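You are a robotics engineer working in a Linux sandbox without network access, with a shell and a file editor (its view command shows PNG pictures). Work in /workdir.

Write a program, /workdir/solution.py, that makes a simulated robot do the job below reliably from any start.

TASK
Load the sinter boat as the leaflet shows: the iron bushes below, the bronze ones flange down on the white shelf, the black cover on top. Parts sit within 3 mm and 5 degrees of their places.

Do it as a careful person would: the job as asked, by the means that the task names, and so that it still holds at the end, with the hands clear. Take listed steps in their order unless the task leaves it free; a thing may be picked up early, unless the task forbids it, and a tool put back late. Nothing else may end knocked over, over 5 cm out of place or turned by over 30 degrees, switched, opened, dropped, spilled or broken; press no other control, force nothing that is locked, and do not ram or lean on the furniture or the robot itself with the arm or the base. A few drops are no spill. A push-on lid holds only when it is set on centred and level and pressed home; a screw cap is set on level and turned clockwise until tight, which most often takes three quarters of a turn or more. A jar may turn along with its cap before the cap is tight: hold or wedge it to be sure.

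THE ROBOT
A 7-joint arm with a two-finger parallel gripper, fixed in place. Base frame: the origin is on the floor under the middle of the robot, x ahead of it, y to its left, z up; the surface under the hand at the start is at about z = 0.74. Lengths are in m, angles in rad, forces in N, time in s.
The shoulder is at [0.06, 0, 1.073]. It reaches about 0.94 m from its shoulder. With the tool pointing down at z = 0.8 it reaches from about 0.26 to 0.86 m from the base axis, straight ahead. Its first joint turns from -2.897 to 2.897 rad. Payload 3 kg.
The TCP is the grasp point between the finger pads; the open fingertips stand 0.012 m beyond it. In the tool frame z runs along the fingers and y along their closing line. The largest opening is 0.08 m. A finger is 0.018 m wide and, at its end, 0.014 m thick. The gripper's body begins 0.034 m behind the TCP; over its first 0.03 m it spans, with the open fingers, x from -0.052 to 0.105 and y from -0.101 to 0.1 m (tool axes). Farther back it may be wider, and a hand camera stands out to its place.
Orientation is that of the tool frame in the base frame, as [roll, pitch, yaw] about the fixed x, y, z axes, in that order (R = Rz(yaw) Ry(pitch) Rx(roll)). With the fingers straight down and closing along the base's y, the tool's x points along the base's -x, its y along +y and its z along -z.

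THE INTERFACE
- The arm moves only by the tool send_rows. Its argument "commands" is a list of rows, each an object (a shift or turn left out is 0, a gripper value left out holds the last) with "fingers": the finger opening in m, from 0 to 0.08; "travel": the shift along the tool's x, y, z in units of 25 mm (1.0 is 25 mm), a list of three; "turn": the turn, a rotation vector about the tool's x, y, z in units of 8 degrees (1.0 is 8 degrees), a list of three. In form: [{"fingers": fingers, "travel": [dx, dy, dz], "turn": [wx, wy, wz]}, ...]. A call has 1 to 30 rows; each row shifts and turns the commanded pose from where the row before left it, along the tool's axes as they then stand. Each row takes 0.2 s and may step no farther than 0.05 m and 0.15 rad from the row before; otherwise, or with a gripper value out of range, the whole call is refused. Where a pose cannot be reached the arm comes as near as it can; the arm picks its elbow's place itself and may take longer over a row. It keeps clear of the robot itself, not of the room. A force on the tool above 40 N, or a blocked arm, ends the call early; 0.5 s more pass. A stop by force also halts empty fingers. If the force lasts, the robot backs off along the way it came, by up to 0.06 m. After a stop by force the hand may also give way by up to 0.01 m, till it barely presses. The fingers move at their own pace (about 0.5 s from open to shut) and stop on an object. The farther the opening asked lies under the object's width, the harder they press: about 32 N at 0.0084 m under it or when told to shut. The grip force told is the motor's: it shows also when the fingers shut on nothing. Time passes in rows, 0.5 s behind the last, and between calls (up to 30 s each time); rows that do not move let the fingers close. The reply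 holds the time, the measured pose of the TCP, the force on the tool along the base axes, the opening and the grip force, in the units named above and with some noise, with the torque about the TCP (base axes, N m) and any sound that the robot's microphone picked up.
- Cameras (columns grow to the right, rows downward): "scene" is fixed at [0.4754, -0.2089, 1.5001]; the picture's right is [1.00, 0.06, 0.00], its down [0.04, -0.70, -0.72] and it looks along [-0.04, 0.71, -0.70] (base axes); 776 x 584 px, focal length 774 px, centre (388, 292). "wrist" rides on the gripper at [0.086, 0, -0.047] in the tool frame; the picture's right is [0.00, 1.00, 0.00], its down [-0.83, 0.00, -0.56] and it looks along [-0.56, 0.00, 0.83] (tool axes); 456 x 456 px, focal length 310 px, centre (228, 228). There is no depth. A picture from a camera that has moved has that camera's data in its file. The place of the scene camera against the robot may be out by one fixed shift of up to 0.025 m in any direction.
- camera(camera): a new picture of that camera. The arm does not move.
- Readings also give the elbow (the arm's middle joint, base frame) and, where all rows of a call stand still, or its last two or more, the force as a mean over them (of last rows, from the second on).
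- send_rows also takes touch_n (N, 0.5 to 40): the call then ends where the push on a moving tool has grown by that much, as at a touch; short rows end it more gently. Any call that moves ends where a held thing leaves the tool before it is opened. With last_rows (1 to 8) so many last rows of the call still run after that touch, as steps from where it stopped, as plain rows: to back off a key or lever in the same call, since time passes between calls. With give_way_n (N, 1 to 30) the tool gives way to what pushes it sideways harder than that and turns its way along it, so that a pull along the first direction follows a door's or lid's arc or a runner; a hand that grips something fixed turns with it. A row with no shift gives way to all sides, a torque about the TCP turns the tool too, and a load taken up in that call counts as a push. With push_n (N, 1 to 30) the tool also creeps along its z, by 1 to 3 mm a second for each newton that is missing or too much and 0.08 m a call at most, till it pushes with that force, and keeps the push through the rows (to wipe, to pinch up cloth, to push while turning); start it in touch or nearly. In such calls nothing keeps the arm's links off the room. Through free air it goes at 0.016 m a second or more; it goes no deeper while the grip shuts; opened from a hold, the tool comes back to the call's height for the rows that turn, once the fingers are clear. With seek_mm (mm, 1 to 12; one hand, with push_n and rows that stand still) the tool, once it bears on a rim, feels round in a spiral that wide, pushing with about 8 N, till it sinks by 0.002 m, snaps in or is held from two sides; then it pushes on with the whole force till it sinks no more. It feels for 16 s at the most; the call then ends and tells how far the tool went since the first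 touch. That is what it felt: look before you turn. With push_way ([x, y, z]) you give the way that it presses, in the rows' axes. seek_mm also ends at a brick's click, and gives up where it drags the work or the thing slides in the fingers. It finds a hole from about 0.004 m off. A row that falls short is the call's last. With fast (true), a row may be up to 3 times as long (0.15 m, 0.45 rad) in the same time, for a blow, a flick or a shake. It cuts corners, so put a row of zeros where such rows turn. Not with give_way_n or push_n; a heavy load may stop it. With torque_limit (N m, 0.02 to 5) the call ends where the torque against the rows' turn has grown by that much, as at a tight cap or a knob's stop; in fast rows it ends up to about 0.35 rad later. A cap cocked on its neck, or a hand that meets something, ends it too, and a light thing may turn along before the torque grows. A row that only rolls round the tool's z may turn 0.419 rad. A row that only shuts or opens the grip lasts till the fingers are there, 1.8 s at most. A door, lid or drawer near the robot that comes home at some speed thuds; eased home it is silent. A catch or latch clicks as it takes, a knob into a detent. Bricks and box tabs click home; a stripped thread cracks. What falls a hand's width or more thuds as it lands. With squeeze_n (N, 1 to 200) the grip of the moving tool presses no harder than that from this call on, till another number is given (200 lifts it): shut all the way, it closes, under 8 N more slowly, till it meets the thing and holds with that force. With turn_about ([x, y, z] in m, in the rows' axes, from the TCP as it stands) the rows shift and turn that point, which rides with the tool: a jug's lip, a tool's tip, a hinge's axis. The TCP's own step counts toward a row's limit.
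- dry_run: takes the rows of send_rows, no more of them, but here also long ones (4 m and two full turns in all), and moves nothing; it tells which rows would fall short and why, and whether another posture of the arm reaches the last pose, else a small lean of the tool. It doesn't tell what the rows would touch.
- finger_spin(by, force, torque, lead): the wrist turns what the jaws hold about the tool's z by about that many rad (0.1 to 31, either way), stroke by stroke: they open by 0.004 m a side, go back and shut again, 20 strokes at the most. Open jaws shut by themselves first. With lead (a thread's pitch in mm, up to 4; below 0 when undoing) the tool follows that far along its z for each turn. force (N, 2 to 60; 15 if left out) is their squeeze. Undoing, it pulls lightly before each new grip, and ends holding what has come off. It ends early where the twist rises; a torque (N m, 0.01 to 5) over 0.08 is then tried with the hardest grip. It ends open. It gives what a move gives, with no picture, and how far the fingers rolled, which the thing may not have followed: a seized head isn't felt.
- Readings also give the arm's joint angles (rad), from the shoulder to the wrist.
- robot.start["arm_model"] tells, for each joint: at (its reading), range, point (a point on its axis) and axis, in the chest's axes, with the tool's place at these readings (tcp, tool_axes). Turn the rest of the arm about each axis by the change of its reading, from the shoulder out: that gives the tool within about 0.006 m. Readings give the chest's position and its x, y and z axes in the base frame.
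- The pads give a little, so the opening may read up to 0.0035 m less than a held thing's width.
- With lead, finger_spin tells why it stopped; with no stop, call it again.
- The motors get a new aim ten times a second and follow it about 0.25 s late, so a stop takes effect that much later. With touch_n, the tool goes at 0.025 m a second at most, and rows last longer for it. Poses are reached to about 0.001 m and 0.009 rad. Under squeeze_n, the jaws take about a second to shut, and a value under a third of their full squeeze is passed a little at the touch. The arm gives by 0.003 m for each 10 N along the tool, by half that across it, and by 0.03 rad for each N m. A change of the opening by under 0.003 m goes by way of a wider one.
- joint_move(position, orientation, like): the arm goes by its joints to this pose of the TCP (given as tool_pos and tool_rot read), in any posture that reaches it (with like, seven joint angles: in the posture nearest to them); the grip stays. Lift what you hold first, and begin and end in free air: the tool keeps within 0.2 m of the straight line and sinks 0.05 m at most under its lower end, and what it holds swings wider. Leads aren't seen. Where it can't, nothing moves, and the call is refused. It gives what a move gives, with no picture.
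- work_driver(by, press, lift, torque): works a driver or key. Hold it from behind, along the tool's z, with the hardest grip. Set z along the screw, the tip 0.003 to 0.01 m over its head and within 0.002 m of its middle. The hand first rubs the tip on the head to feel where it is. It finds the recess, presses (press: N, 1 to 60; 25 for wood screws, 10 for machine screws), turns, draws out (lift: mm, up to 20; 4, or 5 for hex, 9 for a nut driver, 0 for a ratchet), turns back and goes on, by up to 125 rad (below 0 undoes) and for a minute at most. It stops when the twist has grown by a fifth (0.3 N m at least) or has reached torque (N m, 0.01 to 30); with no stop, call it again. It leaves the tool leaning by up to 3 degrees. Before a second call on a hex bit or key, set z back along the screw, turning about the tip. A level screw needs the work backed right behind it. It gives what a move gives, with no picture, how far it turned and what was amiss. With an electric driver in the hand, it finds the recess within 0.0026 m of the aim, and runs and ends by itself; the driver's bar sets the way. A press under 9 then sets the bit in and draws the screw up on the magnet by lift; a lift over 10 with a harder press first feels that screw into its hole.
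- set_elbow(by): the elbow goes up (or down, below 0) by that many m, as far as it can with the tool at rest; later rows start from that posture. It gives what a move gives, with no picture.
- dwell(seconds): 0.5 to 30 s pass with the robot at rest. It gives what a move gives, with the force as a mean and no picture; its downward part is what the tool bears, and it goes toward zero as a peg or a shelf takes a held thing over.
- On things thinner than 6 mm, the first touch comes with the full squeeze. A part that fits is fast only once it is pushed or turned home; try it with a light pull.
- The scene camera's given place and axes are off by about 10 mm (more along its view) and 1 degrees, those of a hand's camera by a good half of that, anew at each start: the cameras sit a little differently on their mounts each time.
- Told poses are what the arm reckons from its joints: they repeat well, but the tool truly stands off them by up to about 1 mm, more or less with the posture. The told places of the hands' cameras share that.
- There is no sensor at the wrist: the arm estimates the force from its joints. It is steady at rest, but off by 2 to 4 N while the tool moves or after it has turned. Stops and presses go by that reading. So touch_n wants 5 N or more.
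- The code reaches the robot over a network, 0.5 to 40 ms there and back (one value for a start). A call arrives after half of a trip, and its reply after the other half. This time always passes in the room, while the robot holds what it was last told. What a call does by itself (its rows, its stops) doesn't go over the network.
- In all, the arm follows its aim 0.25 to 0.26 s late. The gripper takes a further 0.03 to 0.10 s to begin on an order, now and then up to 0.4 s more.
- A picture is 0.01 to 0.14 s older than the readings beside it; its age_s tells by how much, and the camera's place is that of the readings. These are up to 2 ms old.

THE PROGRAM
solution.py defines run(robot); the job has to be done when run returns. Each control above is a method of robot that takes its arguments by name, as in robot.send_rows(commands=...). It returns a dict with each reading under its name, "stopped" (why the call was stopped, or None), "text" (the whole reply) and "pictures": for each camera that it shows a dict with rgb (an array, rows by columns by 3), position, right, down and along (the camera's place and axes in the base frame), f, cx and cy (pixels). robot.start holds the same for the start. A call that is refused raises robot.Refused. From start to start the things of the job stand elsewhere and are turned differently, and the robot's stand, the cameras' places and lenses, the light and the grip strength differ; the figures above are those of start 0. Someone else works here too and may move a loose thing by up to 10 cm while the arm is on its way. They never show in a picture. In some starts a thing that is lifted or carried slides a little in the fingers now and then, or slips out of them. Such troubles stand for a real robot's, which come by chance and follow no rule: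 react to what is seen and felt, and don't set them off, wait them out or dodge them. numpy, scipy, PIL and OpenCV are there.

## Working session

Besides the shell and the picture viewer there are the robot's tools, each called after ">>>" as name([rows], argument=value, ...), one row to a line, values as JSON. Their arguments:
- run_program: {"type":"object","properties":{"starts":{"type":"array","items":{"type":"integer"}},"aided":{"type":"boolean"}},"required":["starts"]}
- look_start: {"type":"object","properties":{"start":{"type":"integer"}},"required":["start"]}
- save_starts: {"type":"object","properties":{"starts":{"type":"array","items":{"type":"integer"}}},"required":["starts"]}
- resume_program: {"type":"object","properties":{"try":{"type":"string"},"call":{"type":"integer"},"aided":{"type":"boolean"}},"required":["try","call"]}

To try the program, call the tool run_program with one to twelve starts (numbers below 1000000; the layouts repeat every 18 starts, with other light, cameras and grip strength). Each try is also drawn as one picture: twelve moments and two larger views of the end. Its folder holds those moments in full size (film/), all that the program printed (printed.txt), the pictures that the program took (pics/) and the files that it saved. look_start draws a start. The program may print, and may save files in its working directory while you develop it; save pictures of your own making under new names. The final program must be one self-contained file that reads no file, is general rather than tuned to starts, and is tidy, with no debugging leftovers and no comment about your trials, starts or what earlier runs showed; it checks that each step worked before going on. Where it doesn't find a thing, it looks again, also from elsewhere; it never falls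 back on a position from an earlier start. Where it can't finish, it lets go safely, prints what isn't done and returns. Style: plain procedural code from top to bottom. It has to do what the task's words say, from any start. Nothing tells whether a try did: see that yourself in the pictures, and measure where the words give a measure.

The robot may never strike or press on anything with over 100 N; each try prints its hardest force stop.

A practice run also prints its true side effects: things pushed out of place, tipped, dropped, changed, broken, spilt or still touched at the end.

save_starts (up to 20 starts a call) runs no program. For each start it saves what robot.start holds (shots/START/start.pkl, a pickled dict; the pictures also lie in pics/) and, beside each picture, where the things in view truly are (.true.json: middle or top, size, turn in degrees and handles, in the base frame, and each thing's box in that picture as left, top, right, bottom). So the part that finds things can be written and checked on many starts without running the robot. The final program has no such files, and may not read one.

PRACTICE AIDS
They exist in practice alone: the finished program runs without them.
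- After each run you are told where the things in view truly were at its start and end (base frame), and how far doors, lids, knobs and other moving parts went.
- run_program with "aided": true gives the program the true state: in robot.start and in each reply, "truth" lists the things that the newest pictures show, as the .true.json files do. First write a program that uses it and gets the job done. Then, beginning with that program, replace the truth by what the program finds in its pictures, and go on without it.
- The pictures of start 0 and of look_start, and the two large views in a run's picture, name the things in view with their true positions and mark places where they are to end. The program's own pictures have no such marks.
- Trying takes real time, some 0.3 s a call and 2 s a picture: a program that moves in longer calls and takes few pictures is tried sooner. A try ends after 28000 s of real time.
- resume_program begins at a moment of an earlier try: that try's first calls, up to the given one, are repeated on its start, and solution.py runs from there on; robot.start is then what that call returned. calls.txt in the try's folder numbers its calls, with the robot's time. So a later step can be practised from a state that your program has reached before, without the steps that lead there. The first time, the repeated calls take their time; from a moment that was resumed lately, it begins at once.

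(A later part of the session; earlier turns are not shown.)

```bash
cd /workdir && cat src/h_look.py src/i_job.py
```

```text
# ---------------------------------------------------------------- keeping track of things

SURE = 0.6  # a thing with a lower score is looked at again before it is believed
ghosts = []  # places where a part seemed to be and was not


def look_at(point, distance=0.2, spin=None, unlike=(), fingers=None):
    go(viewpoint(point, distance, to_polar(arm["tool"])[3] if spin is None else spin, unlike), fingers)
    return snap()


def sweep(bearing, shift=0.0):
    """Pictures of the table to both sides of a bearing, from a near and a far arc."""
    stops = [from_polar(bearing + a + shift, 0.42, 1.02, 0, 0, 0.2) for a in np.linspace(0.75, -0.75, 6)]
    stops += [from_polar(bearing + a - shift, 0.66, 1.0, 0, 0, 0.12) for a in np.linspace(-0.66, 0.66, 7)]
    views = []
    for stop in stops:
        if room(stop, 0.08, things()) > 0.015:
            go(stop, 0.08)
            views.append(snap())
    return views


def measure(part, views):
    """The thing as the views show it near where it was; None if it is not there."""
    others, kind = things(part), part["kind"]
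    if kind in MIDDLE:
        settle = settle_round if kind in ROUND else settle_plate
        body = settle(part, views, others, floor_under(middle(part), others))
    else:
        body = best_of([fit(part, views, LEVEL, others, WIDE)], views, others)
    there = body["score"] > 0.35 and agreement(body, views[-1:], others) > 0.3
    return body if there and (kind not in MIDDLE or plausible(body, views, others)) else None


def refit(body, view, others, span=0.003):
    """A thing that stands level at a known height, moved sideways to where the view shows it."""
    near = slide_onto(body, [view], grid(span, 0.0005), others)[0]
    return best_of([fit(near, [view], SLIDING, others, NEAR)], [view], others)


def forget(body):
    for group in world.values():
        group[:] = [other for other in group if other is not body]


def missing(kind):
    return COUNT[kind] - sum(body["kind"] == kind for body in things())


def covered(body):
    """Whether a loaded plate lies over a loaded part."""
    return any(other["kind"] in FLAT and other["pos"][2] > body["pos"][2] + 0.02 for other in world["loaded"])


def drop_the_gone(views, area):
    """Forgets the things in the area that the views show to be no longer there."""
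    for body in world["loose"] + world["loaded"][::-1]:
        loose = any(body is other for other in world["loose"])
        near = showing(views, body["pos"] + 0.065 * UP, things(body), 3)
        if len(near) > 1 and np.abs(body["pos"] - area[0])[:2].max() < area[1] and (loose or not covered(body)):
            found = measure(body, near[::-1])
            if found and loose:
                body.update(found)
            elif not found or norm(middle(found) - middle(body)) > 0.007:
                forget(body)


def candidates(kind, views, area):
    """What might be a missing thing, on the table, the boat or the stack; the likeliest first."""
    boat = world["fixed"][0]
    levels = [(TABLE, area)]
    if kind in MIDDLE and norm((boat["pos"] - area[0])[:2]) < area[1] + 0.1:
        heights = [boat["pos"][2] + z for z in (BASE_TOP, SHELF_TOP, SHELF_TOP + SHOULDER)]
        levels += [(z, (boat["pos"], 0.18)) for z in heights
                   if z == heights[0] or any(body["pos"][2] + 0.06 > z for body in world["loaded"])]
    found = []
    for level, where in levels:
        if missing(kind) > sum(body["score"] > SURE for body in found):
            found += (find_round if kind in ROUND else find_slab)(kind, views, where, things(), level)
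    return sorted(found, key=lambda body: 0.06 * norm(body["pos"] - area[0]) / area[1] - body["score"]
                  + 0.15 * sum(norm(middle(body) - ghost) < 0.02 for ghost in ghosts if kind in MIDDLE))


def confirmed(part):
    """A part that was poorly seen, as two closer views show it; None if it is not there."""
    views = []
    try:
        for _ in range(2):
            views.append(look_at(middle(part), 0.2 if part["kind"] in ROUND else 0.25, unlike=views, fingers=0.08))
    except Trouble:
        return None
    return highest(filter(None, [measure(part, views)]), 0.42)


def clashes(part):
    """Whether a bush or prop would take the same room as a known one."""
    return part["kind"] in ROUND and any(overlap(part, other) for other in things() if other["kind"] in ROUND)


def find_the_missing(views, area):
    """Adds the missing things that the views show; takes a closer look at the doubtful ones."""
    for kind in COUNT:
        doubts = 0
        for body in candidates(kind, views, area) if missing(kind) else []:
            if not missing(kind) or doubts == 4 or clashes(body):
                continue
            if kind in MIDDLE and body["score"] < SURE:
                seen, body = body, confirmed(body)
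                if not body or clashes(body):
                    ghosts.append(middle(seen))
                    doubts += 1
                    continue
            world["loose"].append(body)


def search(point):
    """Looks round a point from three sides and brings what is known of that place up to date."""
    out = (point - arm["shoulder"]) * [1, 1, 0]
    point = np.r_[(point - unit(out) * max(0, norm(out) - 0.82))[:2], TABLE + 0.02]
    views = []
    for _ in range(3):
        views.append(look_at(point, 0.3, unlike=views, fingers=0.08))
    drop_the_gone(views, (point, 0.18))
    find_the_missing(views, (point, 0.26))


def search_everywhere(shift):
    boat = world["fixed"][0]
    views = sweep(heading(boat["pos"] - arm["shoulder"]), shift)
    drop_the_gone(views, (boat["pos"], 0.62))
    find_the_missing(views, (boat["pos"], 0.62))


def locate_boat(shift):
    """The boat, roughly, and the views of a sweep over the table round it."""
    scene = make_view(arm["robot"].camera(camera="scene")["pictures"]["scene"] if shift
                      else arm["robot"].start["pictures"]["scene"])
    guess = find_boat(scene)
    centre = guess["pos"] if guess else at_height(scene, scene["centre"], TABLE)
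    views = sweep(heading(centre - arm["shoulder"]), shift)
    boat = highest(filter(None, map(find_boat, showing(views, centre, most=2) if guess and not shift else views)))
    if not boat:
        raise Trouble("the boat was not found")
    boat = thing("boat", np.r_[boat["pos"][:2], TABLE + 0.004], about_z(heading(boat["rot"][:, 0])))
    if heading(boat["rot"].T @ (boat["pos"] - arm["shoulder"])) < 0:
        boat["rot"] = boat["rot"] @ about_z(np.pi)
    return boat, views


def measure_boat(boat, views):
    """Looks at the boat from all sides and fits the hand camera's mount on it; gives it and the new views."""
    close = []
    for spin, tilt, distance in ((-1.4, 0.25, 0.24), (0, -0.05, 0.22), (0, 0.45, 0.22),
                                 (1.57, 0, 0.2), (1.57, 0.45, 0.22), (3.0, 0.15, 0.22)):
        rot = about_z(heading(boat["rot"][:, 1]) + spin) @ DOWN @ turn([0, tilt, 0])
        eye = at(boat, [0, 0, 0.025]) - distance * rot @ arm["lens"]["rot"][:, 2]
        tool = pose(eye - rot @ arm["lens"]["pos"], rot)
        if in_reach(tool) and room(tool, 0.08, things()) > 0.015:
            go(tool)
            close.append(snap())
    marks = at(boat, [(x, y, BASE_TOP) for x in (-END, 0, END) for y in (-0.03, 0, 0.03)])
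    wide = [view for view in views if in_sight(view, marks).sum() >= 5]
    for span, used in ((0.021, close), (0.012, close + wide), (0.005, close + wide)):
        seen = [boat_in(view, boat, span) for view in used]
        used = [(view, body) for view, body in zip(used, seen) if body["score"] > 0.4]
        if len(used) < 3:
            raise Trouble("the boat was not seen well enough")
        boat, misfit = calibrate(boat, *zip(*used))
    if misfit > 1.5:
        raise Trouble("the pictures of the boat do not agree")
    return thing("boat", np.r_[boat["pos"][:2], TABLE + 0.004], about_z(heading(boat["rot"][:, 0]))), close


def survey(shift):
    """Finds the boat, the leaflet, the free parts of the table and all that lies on it."""
    boat, views = locate_boat(shift)
    area = (boat["pos"], 0.62)
    learn_table_colour(views)
    world["fixed"] = list(filter(None, [boat, find_leaflet(views, area)]))
    boat, close = measure_boat(boat, views)
    world["fixed"] = list(filter(None, [boat, thing("fixture", boat["pos"] - 0.004 * UP, boat["rot"]),
                                        find_leaflet(views, area)]))
    bare = bare_table(views, area)
    table["corner"] = np.r_[area[0][:2] - area[1], TABLE]
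    table["outline"] = table_outline(bare, table["corner"])
    table["free"] = CELL * cv2.distanceTransform(bare, cv2.DIST_L2, 3)
    find_the_missing(views + close, area)


def find_the_work():
    """Surveys the table; where that fails, does it again from other places."""
    for shift in (0, 0.15, -0.15):
        for group in list(world.values()) + [ghosts]:
            group.clear()
        mount.update(shift=np.zeros(3), turn=np.eye(3))
        try:
            return survey(shift)
        except Trouble as trouble:
            print("Trouble:", trouble)
    raise Hopeless("the work was not found")

# ---------------------------------------------------------------- the job

# kind, place along the boat, height of its foot over the boat's, and length of the peg that it goes over
STEPS = ([("iron", x, BASE_TOP, 0.016) for x in (0, -PITCH, PITCH)]
         + [("prop", x, BASE_TOP, 0.010) for x in (-END, END)]
         + [("shelf", 0, BASE_TOP + SHOULDER, 0.016)]
         + [("bronze", x, SHELF_TOP, 0.012) for x in (0, -PITCH, PITCH)]
         + [("prop", x, SHELF_TOP, 0.008) for x in (-END, END)]
         + [("cover", 0, SHELF_TOP + SHOULDER, 0.016)])
HOVER = 0.055
PATIENCE = 12  # attempts in a row that may pass without a part being loaded


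def place_of(step):
    boat = world["fixed"][0]
    return thing(step[0], at(boat, [step[1], 0, step[2]]), boat["rot"])


def steps_left():
    return [step for step in STEPS if not any(body["step"] == step for body in world["loaded"])]


def sits_at(body, place):
    off = body["pos"] - place["pos"]
    return (body["kind"] == place["kind"] and norm(off[:2]) < 0.0035 and abs(off[2]) < 0.0025
            and lean(body) < (0.08 if body["kind"] in ROUND else 0.025))


def bearers(place):
    """The things whose pegs or spigots the part at this place goes over."""
    if place["pos"][2] < TABLE + 0.03:
        return world["fixed"][:1]
    if place["kind"] == "bronze":
        return [body for body in world["loaded"] if body["kind"] == "shelf"]
    return [body for body in world["loaded"] if body["kind"] == "prop"
            and 0.03 < (place["pos"] - body["pos"])[2] < 0.06
            and (place["kind"] in FLAT or norm((place["pos"] - body["pos"])[:2]) < 0.02)]


def sight_peg(step, view):
    """Where the foot of a bush or prop belongs, from its peg as this view shows it."""
    place = place_of(step)
    bearer = bearers(place)[0]
    seen = refit(bearer, view, things(bearer))
    if seen["score"] < 0.3:
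        raise Trouble("the peg is not to be seen")
    way = seen["rot"][:, 0] * np.sign(seen["rot"][:, 0] @ place["rot"][:, 0])
    peg = seen["pos"] + (0 if bearer["kind"] == "prop" else step[1]) * way
    return np.r_[peg[:2], place["pos"][2]]


def sight_spigots(step):
    """The place of a plate, from its two spigots, each seen from above."""
    place = place_of(step)
    rot = place["rot"] @ about_z(np.pi) @ DOWN
    ends = []
    for prop in sorted(bearers(place), key=lambda prop: prop["pos"] @ rot[:, 0]):
        go(pose(prop["pos"] + (SHOULDER + 0.07) * UP - 0.05 * rot[:, 0], rot), 0.08)
        seen = refit(prop, snap(), things(prop))
        if seen["score"] < 0.3:
            raise Trouble("a spigot is not to be seen")
        ends.append(seen["pos"])
    return thing(step[0], np.r_[np.mean(ends, 0)[:2], place["pos"][2]], about_z(heading(ends[1] - ends[0])))


def loose_parts(*kinds):
    return [body for body in world["loose"] if body["kind"] in kinds]


def choose(kind, place):
    """The part to take next and a way to take it: one astray on the boat, else the easiest."""
    for shift in (0.15, -0.15, 0.0):
        if not loose_parts(kind):
            search_everywhere(shift)
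    if not loose_parts(kind):
        raise Hopeless("no %s was found" % kind)
    options = []
    for part in loose_parts(kind):
        plan = plan_grasp(part, place)
        astray = (np.abs(within(world["fixed"][0], middle(part))[:2]) < [0.11, 0.04]).all()
        options.append(((plan["cost"] if plan else 99) - part["score"] - 20 * astray, part, plan))
    return min(options, key=lambda option: option[0])[1:]


def remeasure(part, views):
    """Brings the part's pose up to date; tells how far it lies from what was thought."""
    found = measure(part, views)
    if not found:
        forget(part)
        ghosts.append(middle(part))
        raise Trouble("the %s is not where it was" % part["kind"])
    others = things(part)
    level = floor_under(middle(found), others)
    if lean(found) < 0.02 and abs(found["pos"][2] - level) < 0.003:
        found = thing(found["kind"], np.r_[found["pos"][:2], level], about_z(heading(found["rot"][:, 0])))
        found = refit(found, views[-1], others)
    off = norm(middle(found) - middle(part))
    part.update(found)
    return off


def approach(part, plan, place):
    """Measures the part closely and brings the hand over it; tells how to take it, or None."""
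    arm["site"] = part["pos"]
    spin = to_polar(plan["tool"])[3] if plan else np.pi
    views = [look_at(middle(part), 0.2 if part["kind"] in ROUND else 0.25, spin, fingers=0.08)]
    seen = refit(part, views[0], things(part), 0.006)
    if plan and seen["score"] > 0.5 and lean(part) < 0.03:
        part.update(seen)
    else:
        views.append(look_at(middle(part), 0.2, spin, views))
        remeasure(part, views)
    sure = False
    for _ in range(4):
        plan = plan_grasp(part, place)
        if not plan:
            return None
        go(shifted(plan["tool"], HOVER * UP), plan["opening"])
        if sure:
            return plan
        views.append(snap())
        sure = remeasure(part, views) < 0.004
    raise Trouble("the pictures of the %s do not agree" % part["kind"])


def holding():
    return bool(arm["held"]) and arm["opening"] > 0.012


def take(part, plan):
    """Lowers the open hand over the part, shuts it, and draws the part out from under any plate."""
    if feel(plan["tool"]) > 0.003:
        raise Trouble("the hand touched something on its way down")
    grip = grip_on(arm["tool"], carried(plan["tool"], plan["grip"]))
    set_fingers(0.0)
    if not -0.005 < arm["opening"] - plan["width"] < 0.003:
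        ghosts.append(middle(part))
        raise Trouble("the fingers did not shut on the %s" % part["kind"])
    forget(part)
    grip["pos"][1] = plan["grip"]["pos"][1]
    arm["held"] = dict(plan["grip"], pos=grip["pos"])
    if plan["aside"].any():
        straight(shifted(arm["aim"], plan["aside"]), 0.01)


def check_grip():
    """Looks at the held part and takes account of where it sits in the fingers; gives the view."""
    view = snap()
    tool, views = view["tool"], [dict(view, margin=0.0005)]
    part = carried(tool, arm["held"])
    slid = slide_onto(part, views, np.outer(np.arange(-0.012, 0, 0.0004), UP))[0]
    from_the_side = norm(unit(camera(view)["pos"] - middle(part))[:2]) > 0.45
    if from_the_side and agreement(slid, views) > agreement(part, views) + 0.1:
        part = slid
    if part["kind"] in FLAT:
        part = fit(part, views, (0.002, 0.0001, 0.002, 0.001, 0.1, 0.001), (), WIDE, tool["rot"])
    arm["held"] = grip_on(tool, part)
    return dict(view, held=part)


def let_go():
    """Opens the fingers a little and lifts the hand clear."""
    arm["held"] = None
    set_fingers(min(0.08, arm["opening"] + 0.01))
    rise(HOVER)


def set_down():
    """Stands the held part on a free spot of the table, from where it can be taken anew."""
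    tool = plan_set_down(arm["held"], round(arm["opening"] + 0.01, 3))
    go(shifted(tool, 0.03 * UP))
    arm["site"] = tool["pos"]
    feel(shifted(tool, -0.012 * UP), 6)
    if not holding():
        raise Trouble("the part has slipped out")
    part = carried(arm["tool"], arm["held"])
    if lean(part) < 0.5:
        part = thing(part["kind"], np.r_[part["pos"][:2], TABLE], about_z(heading(part["rot"][:, 0])))
    world["loose"].append(dict(part, score=1.0))
    let_go()


def lower_over_peg(place, peg):
    """Lowers the held part to its seat; where it meets the peg's top, lifts it and tries round about."""
    tool = tool_for(arm["held"], place)
    straight(shifted(tool, (peg + 0.009) * UP))
    for k in range(7):
        trial = shifted(tool, about_z(k * 2 * np.pi / 3 + k // 4 * np.pi / 3) @ [0.0024 if k else 0, 0, 0])
        straight(shifted(trial, (peg + 0.005) * UP))
        feel(shifted(trial, -0.006 * UP))
        if 0.002 < (arm["tool"]["pos"] - tool["pos"])[2] < peg - 0.002:
            feel(shifted(trial, -0.002 * UP), 14)
        if not holding():
            raise Trouble("the part has slipped out")
        if (arm["tool"]["pos"] - tool["pos"])[2] < min(0.006, peg - 0.0035):
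            return
        straight(shifted(trial, (peg + 0.005) * UP))
    raise Trouble("the %s does not go over its peg" % place["kind"])


def check_seat(step, place):
    """Sees that the part just let go sits at its place, and counts it as loaded."""
    views = [snap()]
    seen = refit(place, views[0], things())
    proof = seen
    if step[0] in FLAT:
        views.append(look_at(middle(place), 0.25, unlike=views, fingers=0.08))
        proof = best_of([fit(seen, views, FREE, things(), WIDE)], views, things())
    if proof["score"] < 0.4 or not sits_at(proof, place):
        raise Trouble("the %s does not sit at its place" % step[0])
    world["loaded"].append(dict(seen, step=step))


def seat(step, place):
    """Carries the held part to its place, sets it over its peg and lets go."""
    kind, _, _, peg = step
    plan = plan_place(arm["held"], place, round(arm["opening"] + 0.01, 3))
    if not plan:
        return set_down()
    arm["site"] = place["pos"]
    place = carried(plan[1], arm["held"])
    go(shifted(plan[1], (peg + 0.025) * UP))
    view = check_grip()
    if kind in ROUND:
        place["pos"] = sight_peg(step, view)
    lower_over_peg(place, peg)
    let_go()
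    check_seat(step, place)


def make_room(part):
    """Moves a neighbour out of the way of a part that cannot be taken."""
    for other in sorted(loose_parts(*MIDDLE), key=lambda other: gap(other, middle(part))):
        if other is not part and gap(other, middle(part)) < 0.07:
            plan = approach(other, plan_grasp(other, None), None)
            if plan:
                take(other, plan)
                return set_down()
    raise Trouble("there is no way to take the %s" % part["kind"])


def load(step):
    """One attempt at a step."""
    place = place_of(step)
    arm["site"] = place["pos"]
    for part in loose_parts(step[0]):
        if sits_at(part, place):
            forget(part)
            return world["loaded"].append(dict(part, pos=np.r_[part["pos"][:2], place["pos"][2]], step=step))
    if step[0] in FLAT:
        place = sight_spigots(step)
    part, plan = choose(step[0], place)
    plan = approach(part, plan, place)
    if not plan:
        return make_room(part)
    take(part, plan)
    if plan["direct"]:
        seat(step, place)
    else:
        set_down()


def recover():
    """Puts down what is still held, lifts the hand clear and looks round the site of the trouble."""
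    site = arm["tool"]["pos"] if arm["held"] and not holding() else arm["site"]
    if holding():
        rise(0.025)
        set_down()
    else:
        let_go()
    search(site)


def load_the_boat():
    """Does the steps in their order; after a trouble, looks at what has happened and goes on from there."""
    troubled, fewest, attempts = False, len(STEPS), 0
    while steps_left() and attempts < PATIENCE:
        attempts += 1
        try:
            if troubled:
                recover()
                troubled = False
            load(steps_left()[0])
        except Trouble as trouble:
            print("Trouble:", trouble)
            troubled = True
        if len(steps_left()) < fewest:
            fewest, attempts = len(steps_left()), 0


def withdraw():
    """Sets down whatever is still held, right where it is, and lifts the open hand clear."""
    try:
        if holding():
            feel(shifted(arm["tool"], (TABLE - arm["tool"]["pos"][2]) * UP))
            let_go()
        go(arm["home"], 0.08)
    except Trouble as trouble:
        print("The hand stays where it is:", trouble)


def run(robot):
    connect(robot)
    try:
        find_the_work()
        load_the_boat()
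    except Hopeless as reason:
        print("Giving up:", reason)
    withdraw()
    if steps_left():
        print("Not done:", ", ".join(step[0] for step in steps_left()))
    else:
        print("Done: all twelve parts were seen at their places.")
```

```bash
cd /workdir && cat src/d_fit.py src/e_find.py
```

```text
# ---------------------------------------------------------------- fitting shapes to pictures

# The correction to the hand camera's given place and axes, found by calibrate().
mount = {"shift": np.zeros(3), "turn": np.eye(3)}


def make_view(picture, opening=0.0):
    """A picture with its camera's data, in tones that also bring out dark edges and those of colour."""
    rgb = picture["rgb"].astype(np.float32)
    grey = cv2.GaussianBlur(16 * np.sqrt(rgb + 4).mean(-1), (0, 0), 0.6)
    warmth = cv2.GaussianBlur(220 * np.log((rgb[..., 0] + 15) / (rgb[..., 2] + 15)), (0, 0), 1.4)
    tone = np.dstack([grey, warmth])
    gx, gy = (cv2.Sobel(tone, cv2.CV_32F, *order, scale=1 / 8) for order in ((1, 0), (0, 1)))
    grain = np.median(np.sqrt((gx * gx + gy * gy).sum(-1)))
    slant = np.dstack([(gx * gx - gy * gy).sum(-1), 2 * (gx * gy).sum(-1)])
    return {"rgb": rgb, "tone": tone, "slant": cv2.GaussianBlur(slant, (0, 0), 0.8),
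            "faint": max(2.0, 2 * grain),
            "given_pos": np.array(picture["position"], float),
            "given_rot": np.column_stack([picture[k] for k in ("right", "down", "along")]),
            "f": picture["f"], "centre": np.array([picture["cx"], picture["cy"]]) - 0.5,
            "tool": None, "opening": opening, "held": None}


def camera(view):
    if view["tool"] is None:
        return {"pos": view["given_pos"], "rot": view["given_rot"]}
    return {"pos": view["given_pos"] + view["given_rot"] @ mount["shift"],
            "rot": view["given_rot"] @ mount["turn"]}


def project(view, points):
    local = within(camera(view), points)
    return view["centre"] + view["f"] * local[..., :2] / np.maximum(local[..., 2:], 1e-3)


def zoom(view, point):
    """Pixels to the metre at a point."""
    return view["f"] / norm(camera(view)["pos"] - point)


def at_height(view, pixels, z):
    """Where the rays through the pixels meet the level z."""
    eye = camera(view)
    flat = (np.asarray(pixels, float) - view["centre"]) / view["f"]
    rays = np.concatenate([flat, np.ones(flat.shape[:-1] + (1,))], -1) @ eye["rot"].T
    return eye["pos"] + rays * (z - eye["pos"][2]) / np.minimum(rays[..., 2:], -1e-3)


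def sample(image, pixels):
    flat = np.asarray(pixels, np.float32).reshape(-1, 2)
    padded = np.zeros((-(-len(flat) // 1024) * 1024, 2), np.float32)
    padded[:len(flat)] = flat
    values = cv2.remap(image, padded.reshape(-1, 1024, 2), None, cv2.INTER_LINEAR,
                       borderMode=cv2.BORDER_REPLICATE)
    return values.reshape(len(padded), -1)[:len(flat)].reshape(pixels.shape[:-1] + image.shape[2:])


def in_sight(view, points, others=()):
    """Which points lie in the picture, clear of the fingers, their load and the other things."""
    pixels = project(view, points)
    size = np.array(view["rgb"].shape[1::-1])
    seen = ((pixels > 3) & (pixels < size - 4)).all(-1)
    eye = camera(view)["pos"]
    if not seen.any():
        return seen
    if view["tool"] is not None:
        margin = view.get("margin", 0.0015)
        start = within(view["tool"], points)
        way = within(view["tool"], eye) - start
        fingers = hand_boxes(view["opening"])[:6, :, None]
        seen &= ~crosses_box(start, way, fingers[:, 0] - margin, fingers[:, 1] + margin).any(0)
    centre = points.mean(0)
    spread, ray = norm(points - centre).max(), unit(eye - centre)
    for other in others:
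        to_other = other["pos"] - centre
        size = 0.065 if other["kind"] in ROUND else 0.37 if other["kind"] == "leaflet" else 0.15
        if norm(to_other - ray * max(to_other @ ray, 0)) < spread + size:
            seen &= ~hidden_by(other, points, eye, 0.0003)
    return seen


def edges(kind, eye, step):
    """Points and directions along a shape's edges and outline, seen from eye (own axes)."""
    points, ways = [], []

    def line(a, b):
        a, b = np.array(a), np.array(b)
        length = norm(b - a)
        n = int(min(max(length / step, 1), 40))
        points.append(a + ((np.arange(n) + 0.5) / n)[:, None] * (b - a))
        ways.append(np.ones((n, 1)) * (b - a) / length)

    def ring(x, y, z, radius):
        n = int(min(max(2 * np.pi * radius / step, 10), 60))
        t = np.arange(n) * 2 * np.pi / n
        points.append(np.column_stack([x + radius * np.cos(t), y + radius * np.sin(t), z + 0 * t]))
        ways.append(np.column_stack([-np.sin(t), np.cos(t), 0 * t]))

    for x, y, z0, z1, radius in solids(kind, "rods"):
        ring(x, y, z0, radius)
        ring(x, y, z1, radius)
        to_eye = eye[:2] - [x, y]
        if norm(to_eye) > 1.5 * radius:
            for side in (-1, 1):
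                t = heading(to_eye) + side * np.arccos(radius / norm(to_eye))
                rim = [x + radius * np.cos(t), y + radius * np.sin(t)]
                line(rim + [z0], rim + [z1])
    for x, y, z, radius, facing in solids(kind, "rings"):
        if (eye[2] - z) * facing > 0.25 * norm(eye - [x, y, z]):
            ring(x, y, z, radius)
    for x, y, z0, z1, hx, hy in solids(kind, "blocks"):
        corners = [(x - hx, y - hy), (x + hx, y - hy), (x + hx, y + hy), (x - hx, y + hy)]
        for a, b in zip(corners, corners[1:] + corners[:1]):
            line(a + (z1,), b + (z1,))
    return np.concatenate(points), np.concatenate(ways)


def outline(view, body, others=(), pixels_apart=3.0):
    """The body's edge points that the view shows: places, pixels, normals; and their share."""
    eye = camera(view)["pos"]
    points, ways = edges(body["kind"], within(body, eye), pixels_apart / zoom(view, body["pos"]))
    points, ways = at(body, points), ways @ body["rot"].T
    facing = ~hidden_by(body, points, eye, 0.0002)
    seen = facing & in_sight(view, points, others)
    points, ways = points[seen], ways[seen]
    pixels = project(view, points)
    along = unit(project(view, points + 1e-4 * ways) - pixels)
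    return points, pixels, along[:, ::-1] * [1, -1], seen.sum() / max(facing.sum(), 1)


def edge_offsets(view, pixels, normals, reach):
    """How far along each normal the likeliest edge lies, and how strong it is."""
    steps = np.arange(-reach - 1, reach + 1.01, 0.5)
    across = pixels[:, None] + steps[:, None] * normals[:, None]
    aside = (normals[:, ::-1] * [1, -1])[:, None]
    profile = sample(view["tone"], np.array([across - aside, across, across + aside])).mean(0)
    slope = norm(profile[:, 2:] - profile[:, :-2])
    left, peak, right = slope[:, :-2], slope[:, 1:-1], slope[:, 2:]
    merit = np.sqrt(peak) * np.exp(-0.5 * (steps[2:-2] / (0.7 * reach)) ** 2)
    merit = merit * ((peak >= left) & (peak > right))
    rows, best = np.arange(len(pixels)), merit.argmax(1)
    a, b, c = left[rows, best], peak[rows, best], right[rows, best]
    fraction = np.clip(0.5 * (a - c) / np.minimum(a - 2 * b + c, -1e-6), -0.5, 0.5)
    strength = b * b / (b * b + 4 * view["faint"] ** 2) * (merit[rows, best] > 0)
    return steps[2:-2][best] + 0.5 * fraction, strength


def edge_along(view, pixels, normals):
    """From 0 to 1: how clearly an edge with that normal runs through each pixel."""
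    double = np.column_stack([normals[:, 0] ** 2 - normals[:, 1] ** 2, 2 * normals.prod(1)])
    slant = sample(view["slant"], pixels)
    size = norm(slant)
    alike = np.maximum((slant * double).sum(-1) / (size + 1e-6), 0)
    return alike ** 2 * size / (size + view["faint"] ** 2)


def blockers(view, others):
    return list(others) + ([view["held"]] if view["held"] else [])


def fit(body, views, play, others=(), reaches=(5, 4, 3, 2, 1.5, 1.5), axes=np.eye(3)):
    """The body moved onto its edges in the views; play: its likely shifts and turns along axes."""
    first, body = body, dict(body)
    frame = np.kron(np.eye(2), axes)
    stiffness = frame @ np.diag(1 / np.square(play)) @ frame.T
    for reach in reaches:
        gone = np.r_[body["pos"] - first["pos"], turn_between(first["rot"], body["rot"])]
        left, right = stiffness.copy(), -stiffness @ gone
        for view in views:
            points, pixels, normals, _ = outline(view, body, blockers(view, others))
            if len(points) < 8:
                continue
            offsets, strength = edge_offsets(view, pixels, normals, reach)
            eye = camera(view)
            local = within(eye, points)
            pull = np.column_stack([normals, -(normals * local[:, :2]).sum(1) / local[:, 2]])
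            pull = (pull * view["f"] / local[:, 2:]) @ eye["rot"].T
            slopes = np.hstack([pull, np.cross(points - body["pos"], pull)])
            weight = strength / (1 + (offsets / (0.3 * reach)) ** 2) / (0.6 * reach) ** 2
            left += slopes.T @ (slopes * weight[:, None])
            right += slopes.T @ (offsets * weight)
        move = np.linalg.solve(left, right)
        body["pos"] = body["pos"] + move[:3]
        body["rot"] = turn(move[3:]) @ body["rot"]
    return body


def agreement(body, views, others=()):
    """From 0 to 1: how much of the body's outline lies on edges of the pictures."""
    total, count = 0.0, 12.0
    for view in views:
        points, pixels, normals, _ = outline(view, body, blockers(view, others), 2.0)
        if len(points):
            offsets, strength = edge_offsets(view, pixels, normals, 2)
            close = np.exp(-0.5 * (offsets / (0.5 + 0.0005 * zoom(view, body["pos"]))) ** 2)
            total += (close * (strength > 0) * edge_along(view, pixels, normals)).sum()
            count += len(points)
    return total / count


def slide_onto(body, views, shifts, others=()):
    """The body moved by the shift that lays it best on the edges, and how well it lies."""
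    total, count = np.zeros(len(shifts)), 12.0
    for view in views:
        points, _, normals, _ = outline(view, body, blockers(view, others), 4.0)
        if len(points):
            total += edge_along(view, project(view, points + shifts[:, None]), normals).sum(1)
            count += len(points)
    return shifted(body, shifts[total.argmax()]), total.max() / count


def grid(span, step, heights=(0.0,)):
    line = np.arange(-span, span + step / 2, step)
    return np.stack(np.meshgrid(line, line, heights), -1).reshape(-1, 3)


def calibrate(boat, views, seen_boats):
    """Fits the camera's mount and the boat to where each view, on its own, shows the boat."""
    marks = [(x, 0, 0.03) for x in (-END, 0, END)]
    marks += [(x, y, BASE_TOP) for x in (-0.08, 0, 0.08) for y in (-0.04, 0.04)]
    pixels = [project(view, at(seen, marks)) for view, seen in zip(views, seen_boats)]
    shown = [in_sight(view, at(seen, marks)) for view, seen in zip(views, seen_boats)]

    def placed(x):
        mount["shift"], mount["turn"] = x[:3], turn(x[3:6])
        return thing("boat", boat["pos"] + x[6:9], turn(x[9:]) @ boat["rot"])

    def misses(x):
        points = at(placed(x), marks)
        off = [(project(v, points) - p)[s].ravel() for v, p, s in zip(views, pixels, shown)]
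        return np.concatenate(off + [0.5 * x / ([0.01] * 3 + [0.02] * 3 + [1, 1, 0.00002, 0.002, 0.002, 1])])

    best = least_squares(misses, np.zeros(12), x_scale=0.01, loss="soft_l1")
    return placed(best.x), np.sqrt(np.mean(best.fun[:-12] ** 2))

# ---------------------------------------------------------------- finding things

CELL = 0.003
LEVEL = (0.02, 0.02, 0.001, 0.002, 0.002, 0.1)
FREE = (0.01, 0.01, 0.006, 0.25, 0.25, 0.1)
UPRIGHT = (0.01, 0.01, 0.005, 0.001, 0.001, 0.001)
SLIDING = (0.003, 0.003, 0.00002, 0.0002, 0.0002, 0.02)
NEAR = (3, 2, 2, 1.5, 1.5)
WIDE = (8, 6, 5, 4, 3, 2, 1.5)
table = {}


def learn_table_colour(views):
    pixels = np.vstack([view["rgb"][60:340:6, ::6].reshape(-1, 3) for view in views])
    warmth = np.log((pixels[:, 0] + 3) / (pixels[:, 2] + 3))
    table["colour"] = np.median(pixels[warmth < np.quantile(warmth, 0.2) + 0.08], 0)


def band(x, low, high, soft=0.05):
    return np.clip(np.minimum(x - low, high - x) / soft + 0.5, 0, 1)


def colour(view, name):
    """From 0 to 1 for each pixel: how much it has that colour, judged against the blue table."""
    if "shades" not in view:
        rgb = np.log((cv2.GaussianBlur(view["rgb"], (0, 0), 0.8) + 3) / (table["colour"] + 3), dtype=np.float32)
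        view["shades"] = rgb[..., 0] - rgb[..., 2], rgb[..., 1] - rgb[..., ::2].mean(-1), rgb.mean(-1)
    warm, green, light = view["shades"]
    if name == "table":
        return band(warm, -0.2, 0.1)
    if name == "dark":
        return band(warm, 0.1, 0.34) * band(light, -3, -0.15, 0.2)
    if name == "white":
        return band(warm, 0.22, 0.46) * band(light, -0.1, 3, 0.2)
    if name == "prop":
        return band(warm, 0.44, 0.76) * band(green, 0, 1, 0.02)
    if name == "wood":
        return band(warm, 0.72, 1.3) * band(warm - 7 * green, 0.3, 0.82)
    if name == "bronze":
        return band(warm - 7 * green, 0.85, 9)
    return band(warm, -0.2, 0.3)


def bright_spots(view):
    """Small bright spots with darkness all round, as the boat's pegs are."""
    light = np.log(cv2.GaussianBlur(view["rgb"].mean(-1), (0, 0), 1) + 10)
    spots = np.zeros_like(light)
    for radius in (8, 13, 20):
        ring = cv2.circle(np.zeros((41, 41), np.uint8), (20, 20), radius, 1)
        spots = np.maximum(spots, np.clip((light - cv2.dilate(light, ring)) / 0.4, 0, 1))
    return spots


def busy_spots(view):
    """Where edges of more than one direction meet, as on a small part."""
    size = np.sqrt(norm(view["slant"]))[..., None]
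    slant = view["slant"] / (size + 1e-6) ** 2 * np.clip(size / view["faint"] - 0.7, 0, 2)
    return cv2.GaussianBlur(norm(slant), (0, 0), 5) - norm(cv2.GaussianBlur(slant, (0, 0), 5))


def plan_view(views, paint, z, area, others=()):
    """What paint gives for the views, laid on the level z over a square area (middle, half side)."""
    n = int(2 * area[1] / CELL)
    total, weight = np.zeros((n, n), np.float32), np.full((n, n), 0.05, np.float32)
    for view in views:
        h, w = view["rgb"].shape[:2]
        pixels = np.stack(np.meshgrid(np.arange(4, w, 8) - 0.5, np.arange(4, h, 8) - 0.5), -1)
        ground = at_height(view, pixels, z)
        clear = in_sight(view, ground.reshape(-1, 3), blockers(view, others)).reshape(pixels.shape[:2])
        clear = cv2.erode(clear.astype(np.float32), np.ones((3, 3)))
        clear *= np.minimum(0.4 / norm(ground - camera(view)["pos"]), 1.5) ** 2
        clear = cv2.resize(clear, (w, h)) * (1 if view["tool"] else 8)
        corners = np.float32([[0.3, 0.3], [0.7, 0.3], [0.7, 0.7], [0.3, 0.7]]) * np.float32([w, h])
        cells = (at_height(view, corners, z)[:, :2] - area[0][:2] + area[1]) / CELL
        warp = cv2.getPerspectiveTransform(corners, np.float32(cells))
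        total += cv2.warpPerspective(np.float32(paint(view) * clear), warp, (n, n))
        weight += cv2.warpPerspective(clear, warp, (n, n))
    return total / weight


def peaks(score, area, z, least, apart, most):
    """The highest places of a plan view: (point, row, column)."""
    size = 2 * int(apart / CELL) + 1
    rows, columns = np.nonzero((score >= cv2.dilate(score, np.ones((size, size)))) & (score > least))
    found = []
    for i in np.argsort(-score[rows, columns]):
        point = np.r_[area[0][:2] - area[1] + CELL * np.array([columns[i], rows[i]]), z]
        if len(found) < most and all(norm(point - other[0]) > apart for other in found):
            found.append((point, rows[i], columns[i]))
    return found


def stencil(patches, rim):
    """A filter that takes the mean over the patches (x, y, half sizes) less that of a rim round them."""
    y, x = (np.mgrid[-80:81, -80:81] * CELL).astype(np.float32)
    outside = np.min([np.maximum(abs(x - px) - hx, abs(y - py) - hy) for px, py, hx, hy in patches], 0)
    inner, outer = outside <= 0, (outside > CELL) & (outside < 0.016)
    return np.float32(inner / inner.sum() - rim * outer / outer.sum())


def match(plan, pattern, area, z, least, most, angles=np.arange(0, 180, 3.0)):
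    """Places and headings at which the pattern fits the plan view best."""
    scores = np.array([cv2.filter2D(plan, -1, cv2.warpAffine(
        pattern, cv2.getRotationMatrix2D((80, 80), -angle, 1), (161, 161)),
        borderType=cv2.BORDER_CONSTANT) for angle in angles])
    return [(point, np.radians(angles[scores[:, row, column].argmax()]))
            for point, row, column in peaks(scores.max(0), area, z, least, 0.03, most)]


def showing(views, point, others=(), most=5):
    """The views that show a point best."""
    good = [v for v in views if in_sight(v, np.array([point]), blockers(v, others))[0]]
    return sorted(good, key=lambda v: -zoom(v, point))[:most]


def highest(bodies, least=-np.inf):
    return max((body for body in bodies if body["score"] > least), key=lambda body: body["score"], default=None)


def best_of(bodies, views, others=()):
    """The body that the pictures bear out best, with that measure as its "score"."""
    return highest([dict(body, score=agreement(body, views, others)) for body in bodies])


def boat_in(view, guess, span=0.021):
    """The boat as one view shows it, whatever the error of the camera's place."""
    play = (0.02, 0.02, 0.02, 0.02, 0.02, 0.03)
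    shifts = grid(span, 2 / zoom(view, guess["pos"]))
    boats = [slide_onto(shifted(guess, k * span * UP), [view], shifts)[0] for k in (-0.6, -0.3, 0, 0.3, 0.6)]
    return best_of([fit(boat, [view], play, reaches=(5, 4, 3, 2, 1.5, 1.5)) for boat in boats], [view])


def find_boat(view):
    area = (np.zeros(3), 1.0)
    plan = plan_view([view], bright_spots, TABLE + 0.033, area)
    plan = cv2.GaussianBlur(cv2.dilate(plan, np.ones((3, 3))), (0, 0), 1)
    pegs = stencil([(x, 0, CELL, CELL) for x in (-END, -PITCH, 0, PITCH, END)], 0)
    boats = [boat_in(view, thing("boat", point, about_z(angle)))
             for point, angle in match(plan, pegs, area, TABLE + 0.004, 0.25, 6)]
    return highest(boats, 0.45)


def find_leaflet(views, area):
    """The leaflet, by its lower edge, which faces the robot."""
    plan = plan_view(views, lambda view: colour(view, "white"), TABLE, area)
    pattern = stencil([(0, 0.018, 0.213, 0.018)], 1.5)
    pattern[88:] = np.maximum(pattern[88:], 0)
    angles = np.degrees(heading(area[0])) - 90 + np.arange(-48, 49, 2.0)
    found = []
    for point, angle in match(plan, pattern, area, TABLE, 0.4, 3, angles):
        sheet = thing("leaflet", point, about_z(angle) @ turn([LEAFLET_SLOPE, 0, 0]))
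        near = showing(views, point + 0.03 * UP, most=7)
        found.append(best_of([fit(sheet, near, LEVEL, reaches=(12, 10) + WIDE)], near))
    return highest(found, 0.2)


def find_slab(kind, views, area, others, level):
    """The tray, the rest, the shelf or the cover; the last two may lie aslant."""
    name, top = {"tray": ("dark", 0.006), "rest": ("wood", 0.012),
                 "shelf": ("white", 0.016), "cover": ("dark", 0.018)}[kind]
    plan = plan_view(views, lambda v: colour(v, name), level + top, area, others)
    pattern = stencil([(x, y, hx, hy) for x, y, _, _, hx, hy in solids(kind, "blocks")], 0.7)
    found = []
    for point, angle in match(plan, pattern, area, level, 0.15 if kind == "rest" else 0.3, 4):
        body = thing(kind, point, about_z(angle))
        near = showing(views, point + 0.03 * UP, others)
        if not near:
            continue
        if kind in FLAT:
            found.append(settle_plate(body, near, others, level))
        else:
            body = slide_onto(body, near, grid(0.012, 0.002), others)[0]
            found.append(best_of([fit(body, near, LEVEL, others, WIDE)], near, others))
    return [body for body in found if body["score"] > 0.35 and (kind not in FLAT or plausible(body, views, others))]


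def settle_plate(guess, views, others, level):
    """Tries the guess and the ways a plate can lie near it on that level, and keeps the best."""
    flat = thing(guess["kind"], np.r_[guess["pos"][:2], level], about_z(heading(guess["rot"][:, 0])))
    ways = [(0, 0, 0), (0, 0, 0.014), (0.35, 0, 0.01), (-0.35, 0, 0.01), (0, 0.09, 0.01), (0, -0.09, 0.01),
            (0, 0.3, 0.032), (0, -0.3, 0.032)]
    guesses = [guess] + [dict(shifted(flat, height * UP), rot=flat["rot"] @ turn([roll, pitch, 0]))
                         for roll, pitch, height in ways]
    guesses = [slide_onto(body, views, grid(0.012, 0.002), others)[0] for body in guesses]
    return best_of([fit(body, views, FREE, others, WIDE) for body in guesses], views, others)


def plausible(body, views, others=()):
    """Whether the body has room where it is thought to be, and the pictures show its colour there."""
    kind = body["kind"]
    room = 0.007 if kind in ROUND else 0.0
    if middle(body)[2] < TABLE + room or any(gap(other, middle(body), False) < room for other in others):
        return False
    if kind in FLAT:
        points = at(body, [(x, y, PLATE) for x in np.linspace(-0.1, 0.1, 11) for y in (-0.02, 0.02)])
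    else:
        points = at(body, [(0.007 * np.cos(t), 0.007 * np.sin(t), MIDDLE[kind] * k)
                           for t in range(6) for k in (0.4, 1.0, 1.6)])
    name = {"shelf": "white", "cover": "dark"}.get(kind, kind)
    shares = [sample(colour(view, name), project(view, points))[in_sight(view, points, blockers(view, others))]
              for view in showing(views, middle(body) + 0.01 * UP)]
    shares = np.concatenate(shares + [np.zeros(1)])
    return shares.mean() > (0.75 if kind == "iron" else 0.5)


def resting_ways(kind):
    """The ways a round part can rest: its axis, and the height of its middle."""
    def ring(angle, count, span=2 * np.pi):
        return [about_z(span * k / count) @ [np.sin(angle), 0, np.cos(angle)] for k in range(count)]

    if kind == "iron":
        return [(UP, 0.014)] + [(a, 0.017) for a in ring(0.3, 5)] + [(a, 0.012) for a in ring(1.57, 8, np.pi)]
    if kind == "bronze":
        return ([(UP, 0.009), (-UP, 0.013)] + [(a, 0.012) for a in ring(0.3, 6)]
                + [(a, 0.013) for a in ring(1.9, 12)])
    return [(UP, 0.025)] + [(a, 0.011) for a in ring(1.57, 20)]


def upended(bush):
    """An iron bush, which is the same from both ends, with the other end for its foot."""
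    return dict(bush, pos=at(bush, [0, 0, 0.028]), rot=bush["rot"] * [1, -1, -1])


def grounded(body, views, others):
    """The body with its score, which is lessened where it would sink into the table or float."""
    lowest = at(body, rims(body["kind"]))[:, 2].min()
    sunk, afloat = TABLE - lowest, min(0.008, lowest - floor_under(middle(body), others))
    return dict(body, score=agreement(body, views, others) - 25 * max(0, sunk - 0.0025, afloat - 0.0035))


def settle_round(guess, views, others, level):
    """Tries the guess and the ways a round part can rest near it on that level, and keeps the best."""
    kind, point = guess["kind"], middle(guess)
    span = 0.02 if kind == "prop" else 0.012
    step = max(0.0012, 1.6 / max(zoom(view, point) for view in views))
    guesses = []
    for axis, height in resting_ways(kind):
        body = thing(kind, np.r_[point[:2], level + height] - MIDDLE[kind] * axis, axes_along(axis))
        guesses.append(slide_onto(body, views, grid(span, step, (0, 0.005)), others))
    guesses = guesses[:1] + sorted(guesses[1:], key=lambda slid: -slid[1])[:3] + [(guess, 0)]
    upright = grounded(fit(guesses[0][0], views, UPRIGHT, others, NEAR), views, others)
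    other = highest(grounded(fit(body, views, FREE, others, (3,) + NEAR), views, others) for body, _ in guesses)
    if upright["score"] > other["score"] - 0.025:
        return upright
    return upended(other) if kind == "iron" and other["rot"][2, 2] < 0 else other


def overlap(a, b):
    return norm(middle(a) - middle(b)) < 0.019


def bare_table(views, area):
    """1 in the cells of the area's plan view that show the table's top."""
    blue = plan_view(views, lambda view: colour(view, "table"), TABLE, area)
    return cv2.morphologyEx(np.uint8(blue > 0.6), cv2.MORPH_OPEN, np.ones((7, 7)))


def table_outline(bare, corner):
    """The corners of the table's top."""
    patches = cv2.findContours(bare, cv2.RETR_EXTERNAL, cv2.CHAIN_APPROX_SIMPLE)[0]
    hull = cv2.convexHull(max(patches, key=cv2.contourArea))
    return np.float32(corner[:2] + CELL * hull.reshape(-1, 2))


def find_round(kind, views, area, others, level):
    """All bushes or props of one kind on that level of the area that are not among the others."""
    paint = busy_spots if kind == "iron" else lambda view: colour(view, kind)
    plan = plan_view(views, paint, level + 0.016, area, [b for b in others if b["kind"] == "leaflet"])
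    plan = cv2.GaussianBlur(plan, (0, 0), 1 if kind == "iron" else 2)
    found = []
    for point, _, _ in peaks(plan, area, level + 0.016, 0.2 if kind == "iron" else 0.3, 0.015, 80):
        near = showing(views, point + 0.012 * UP, others, 4)
        taken = any(gap(other, point, False) < 0.004 for other in list(others) + found)
        inside = cv2.pointPolygonTest(table["outline"], (float(point[0]), float(point[1])), True) > 0.008
        if taken or not near or not inside or norm(point[:2]) > 1.02:
            continue
        body = settle_round(thing(kind, np.r_[point[:2], level]), near, others, level)
        if body["score"] > 0.24 and plausible(body, near, others):
            found.append(body)
    return found
```

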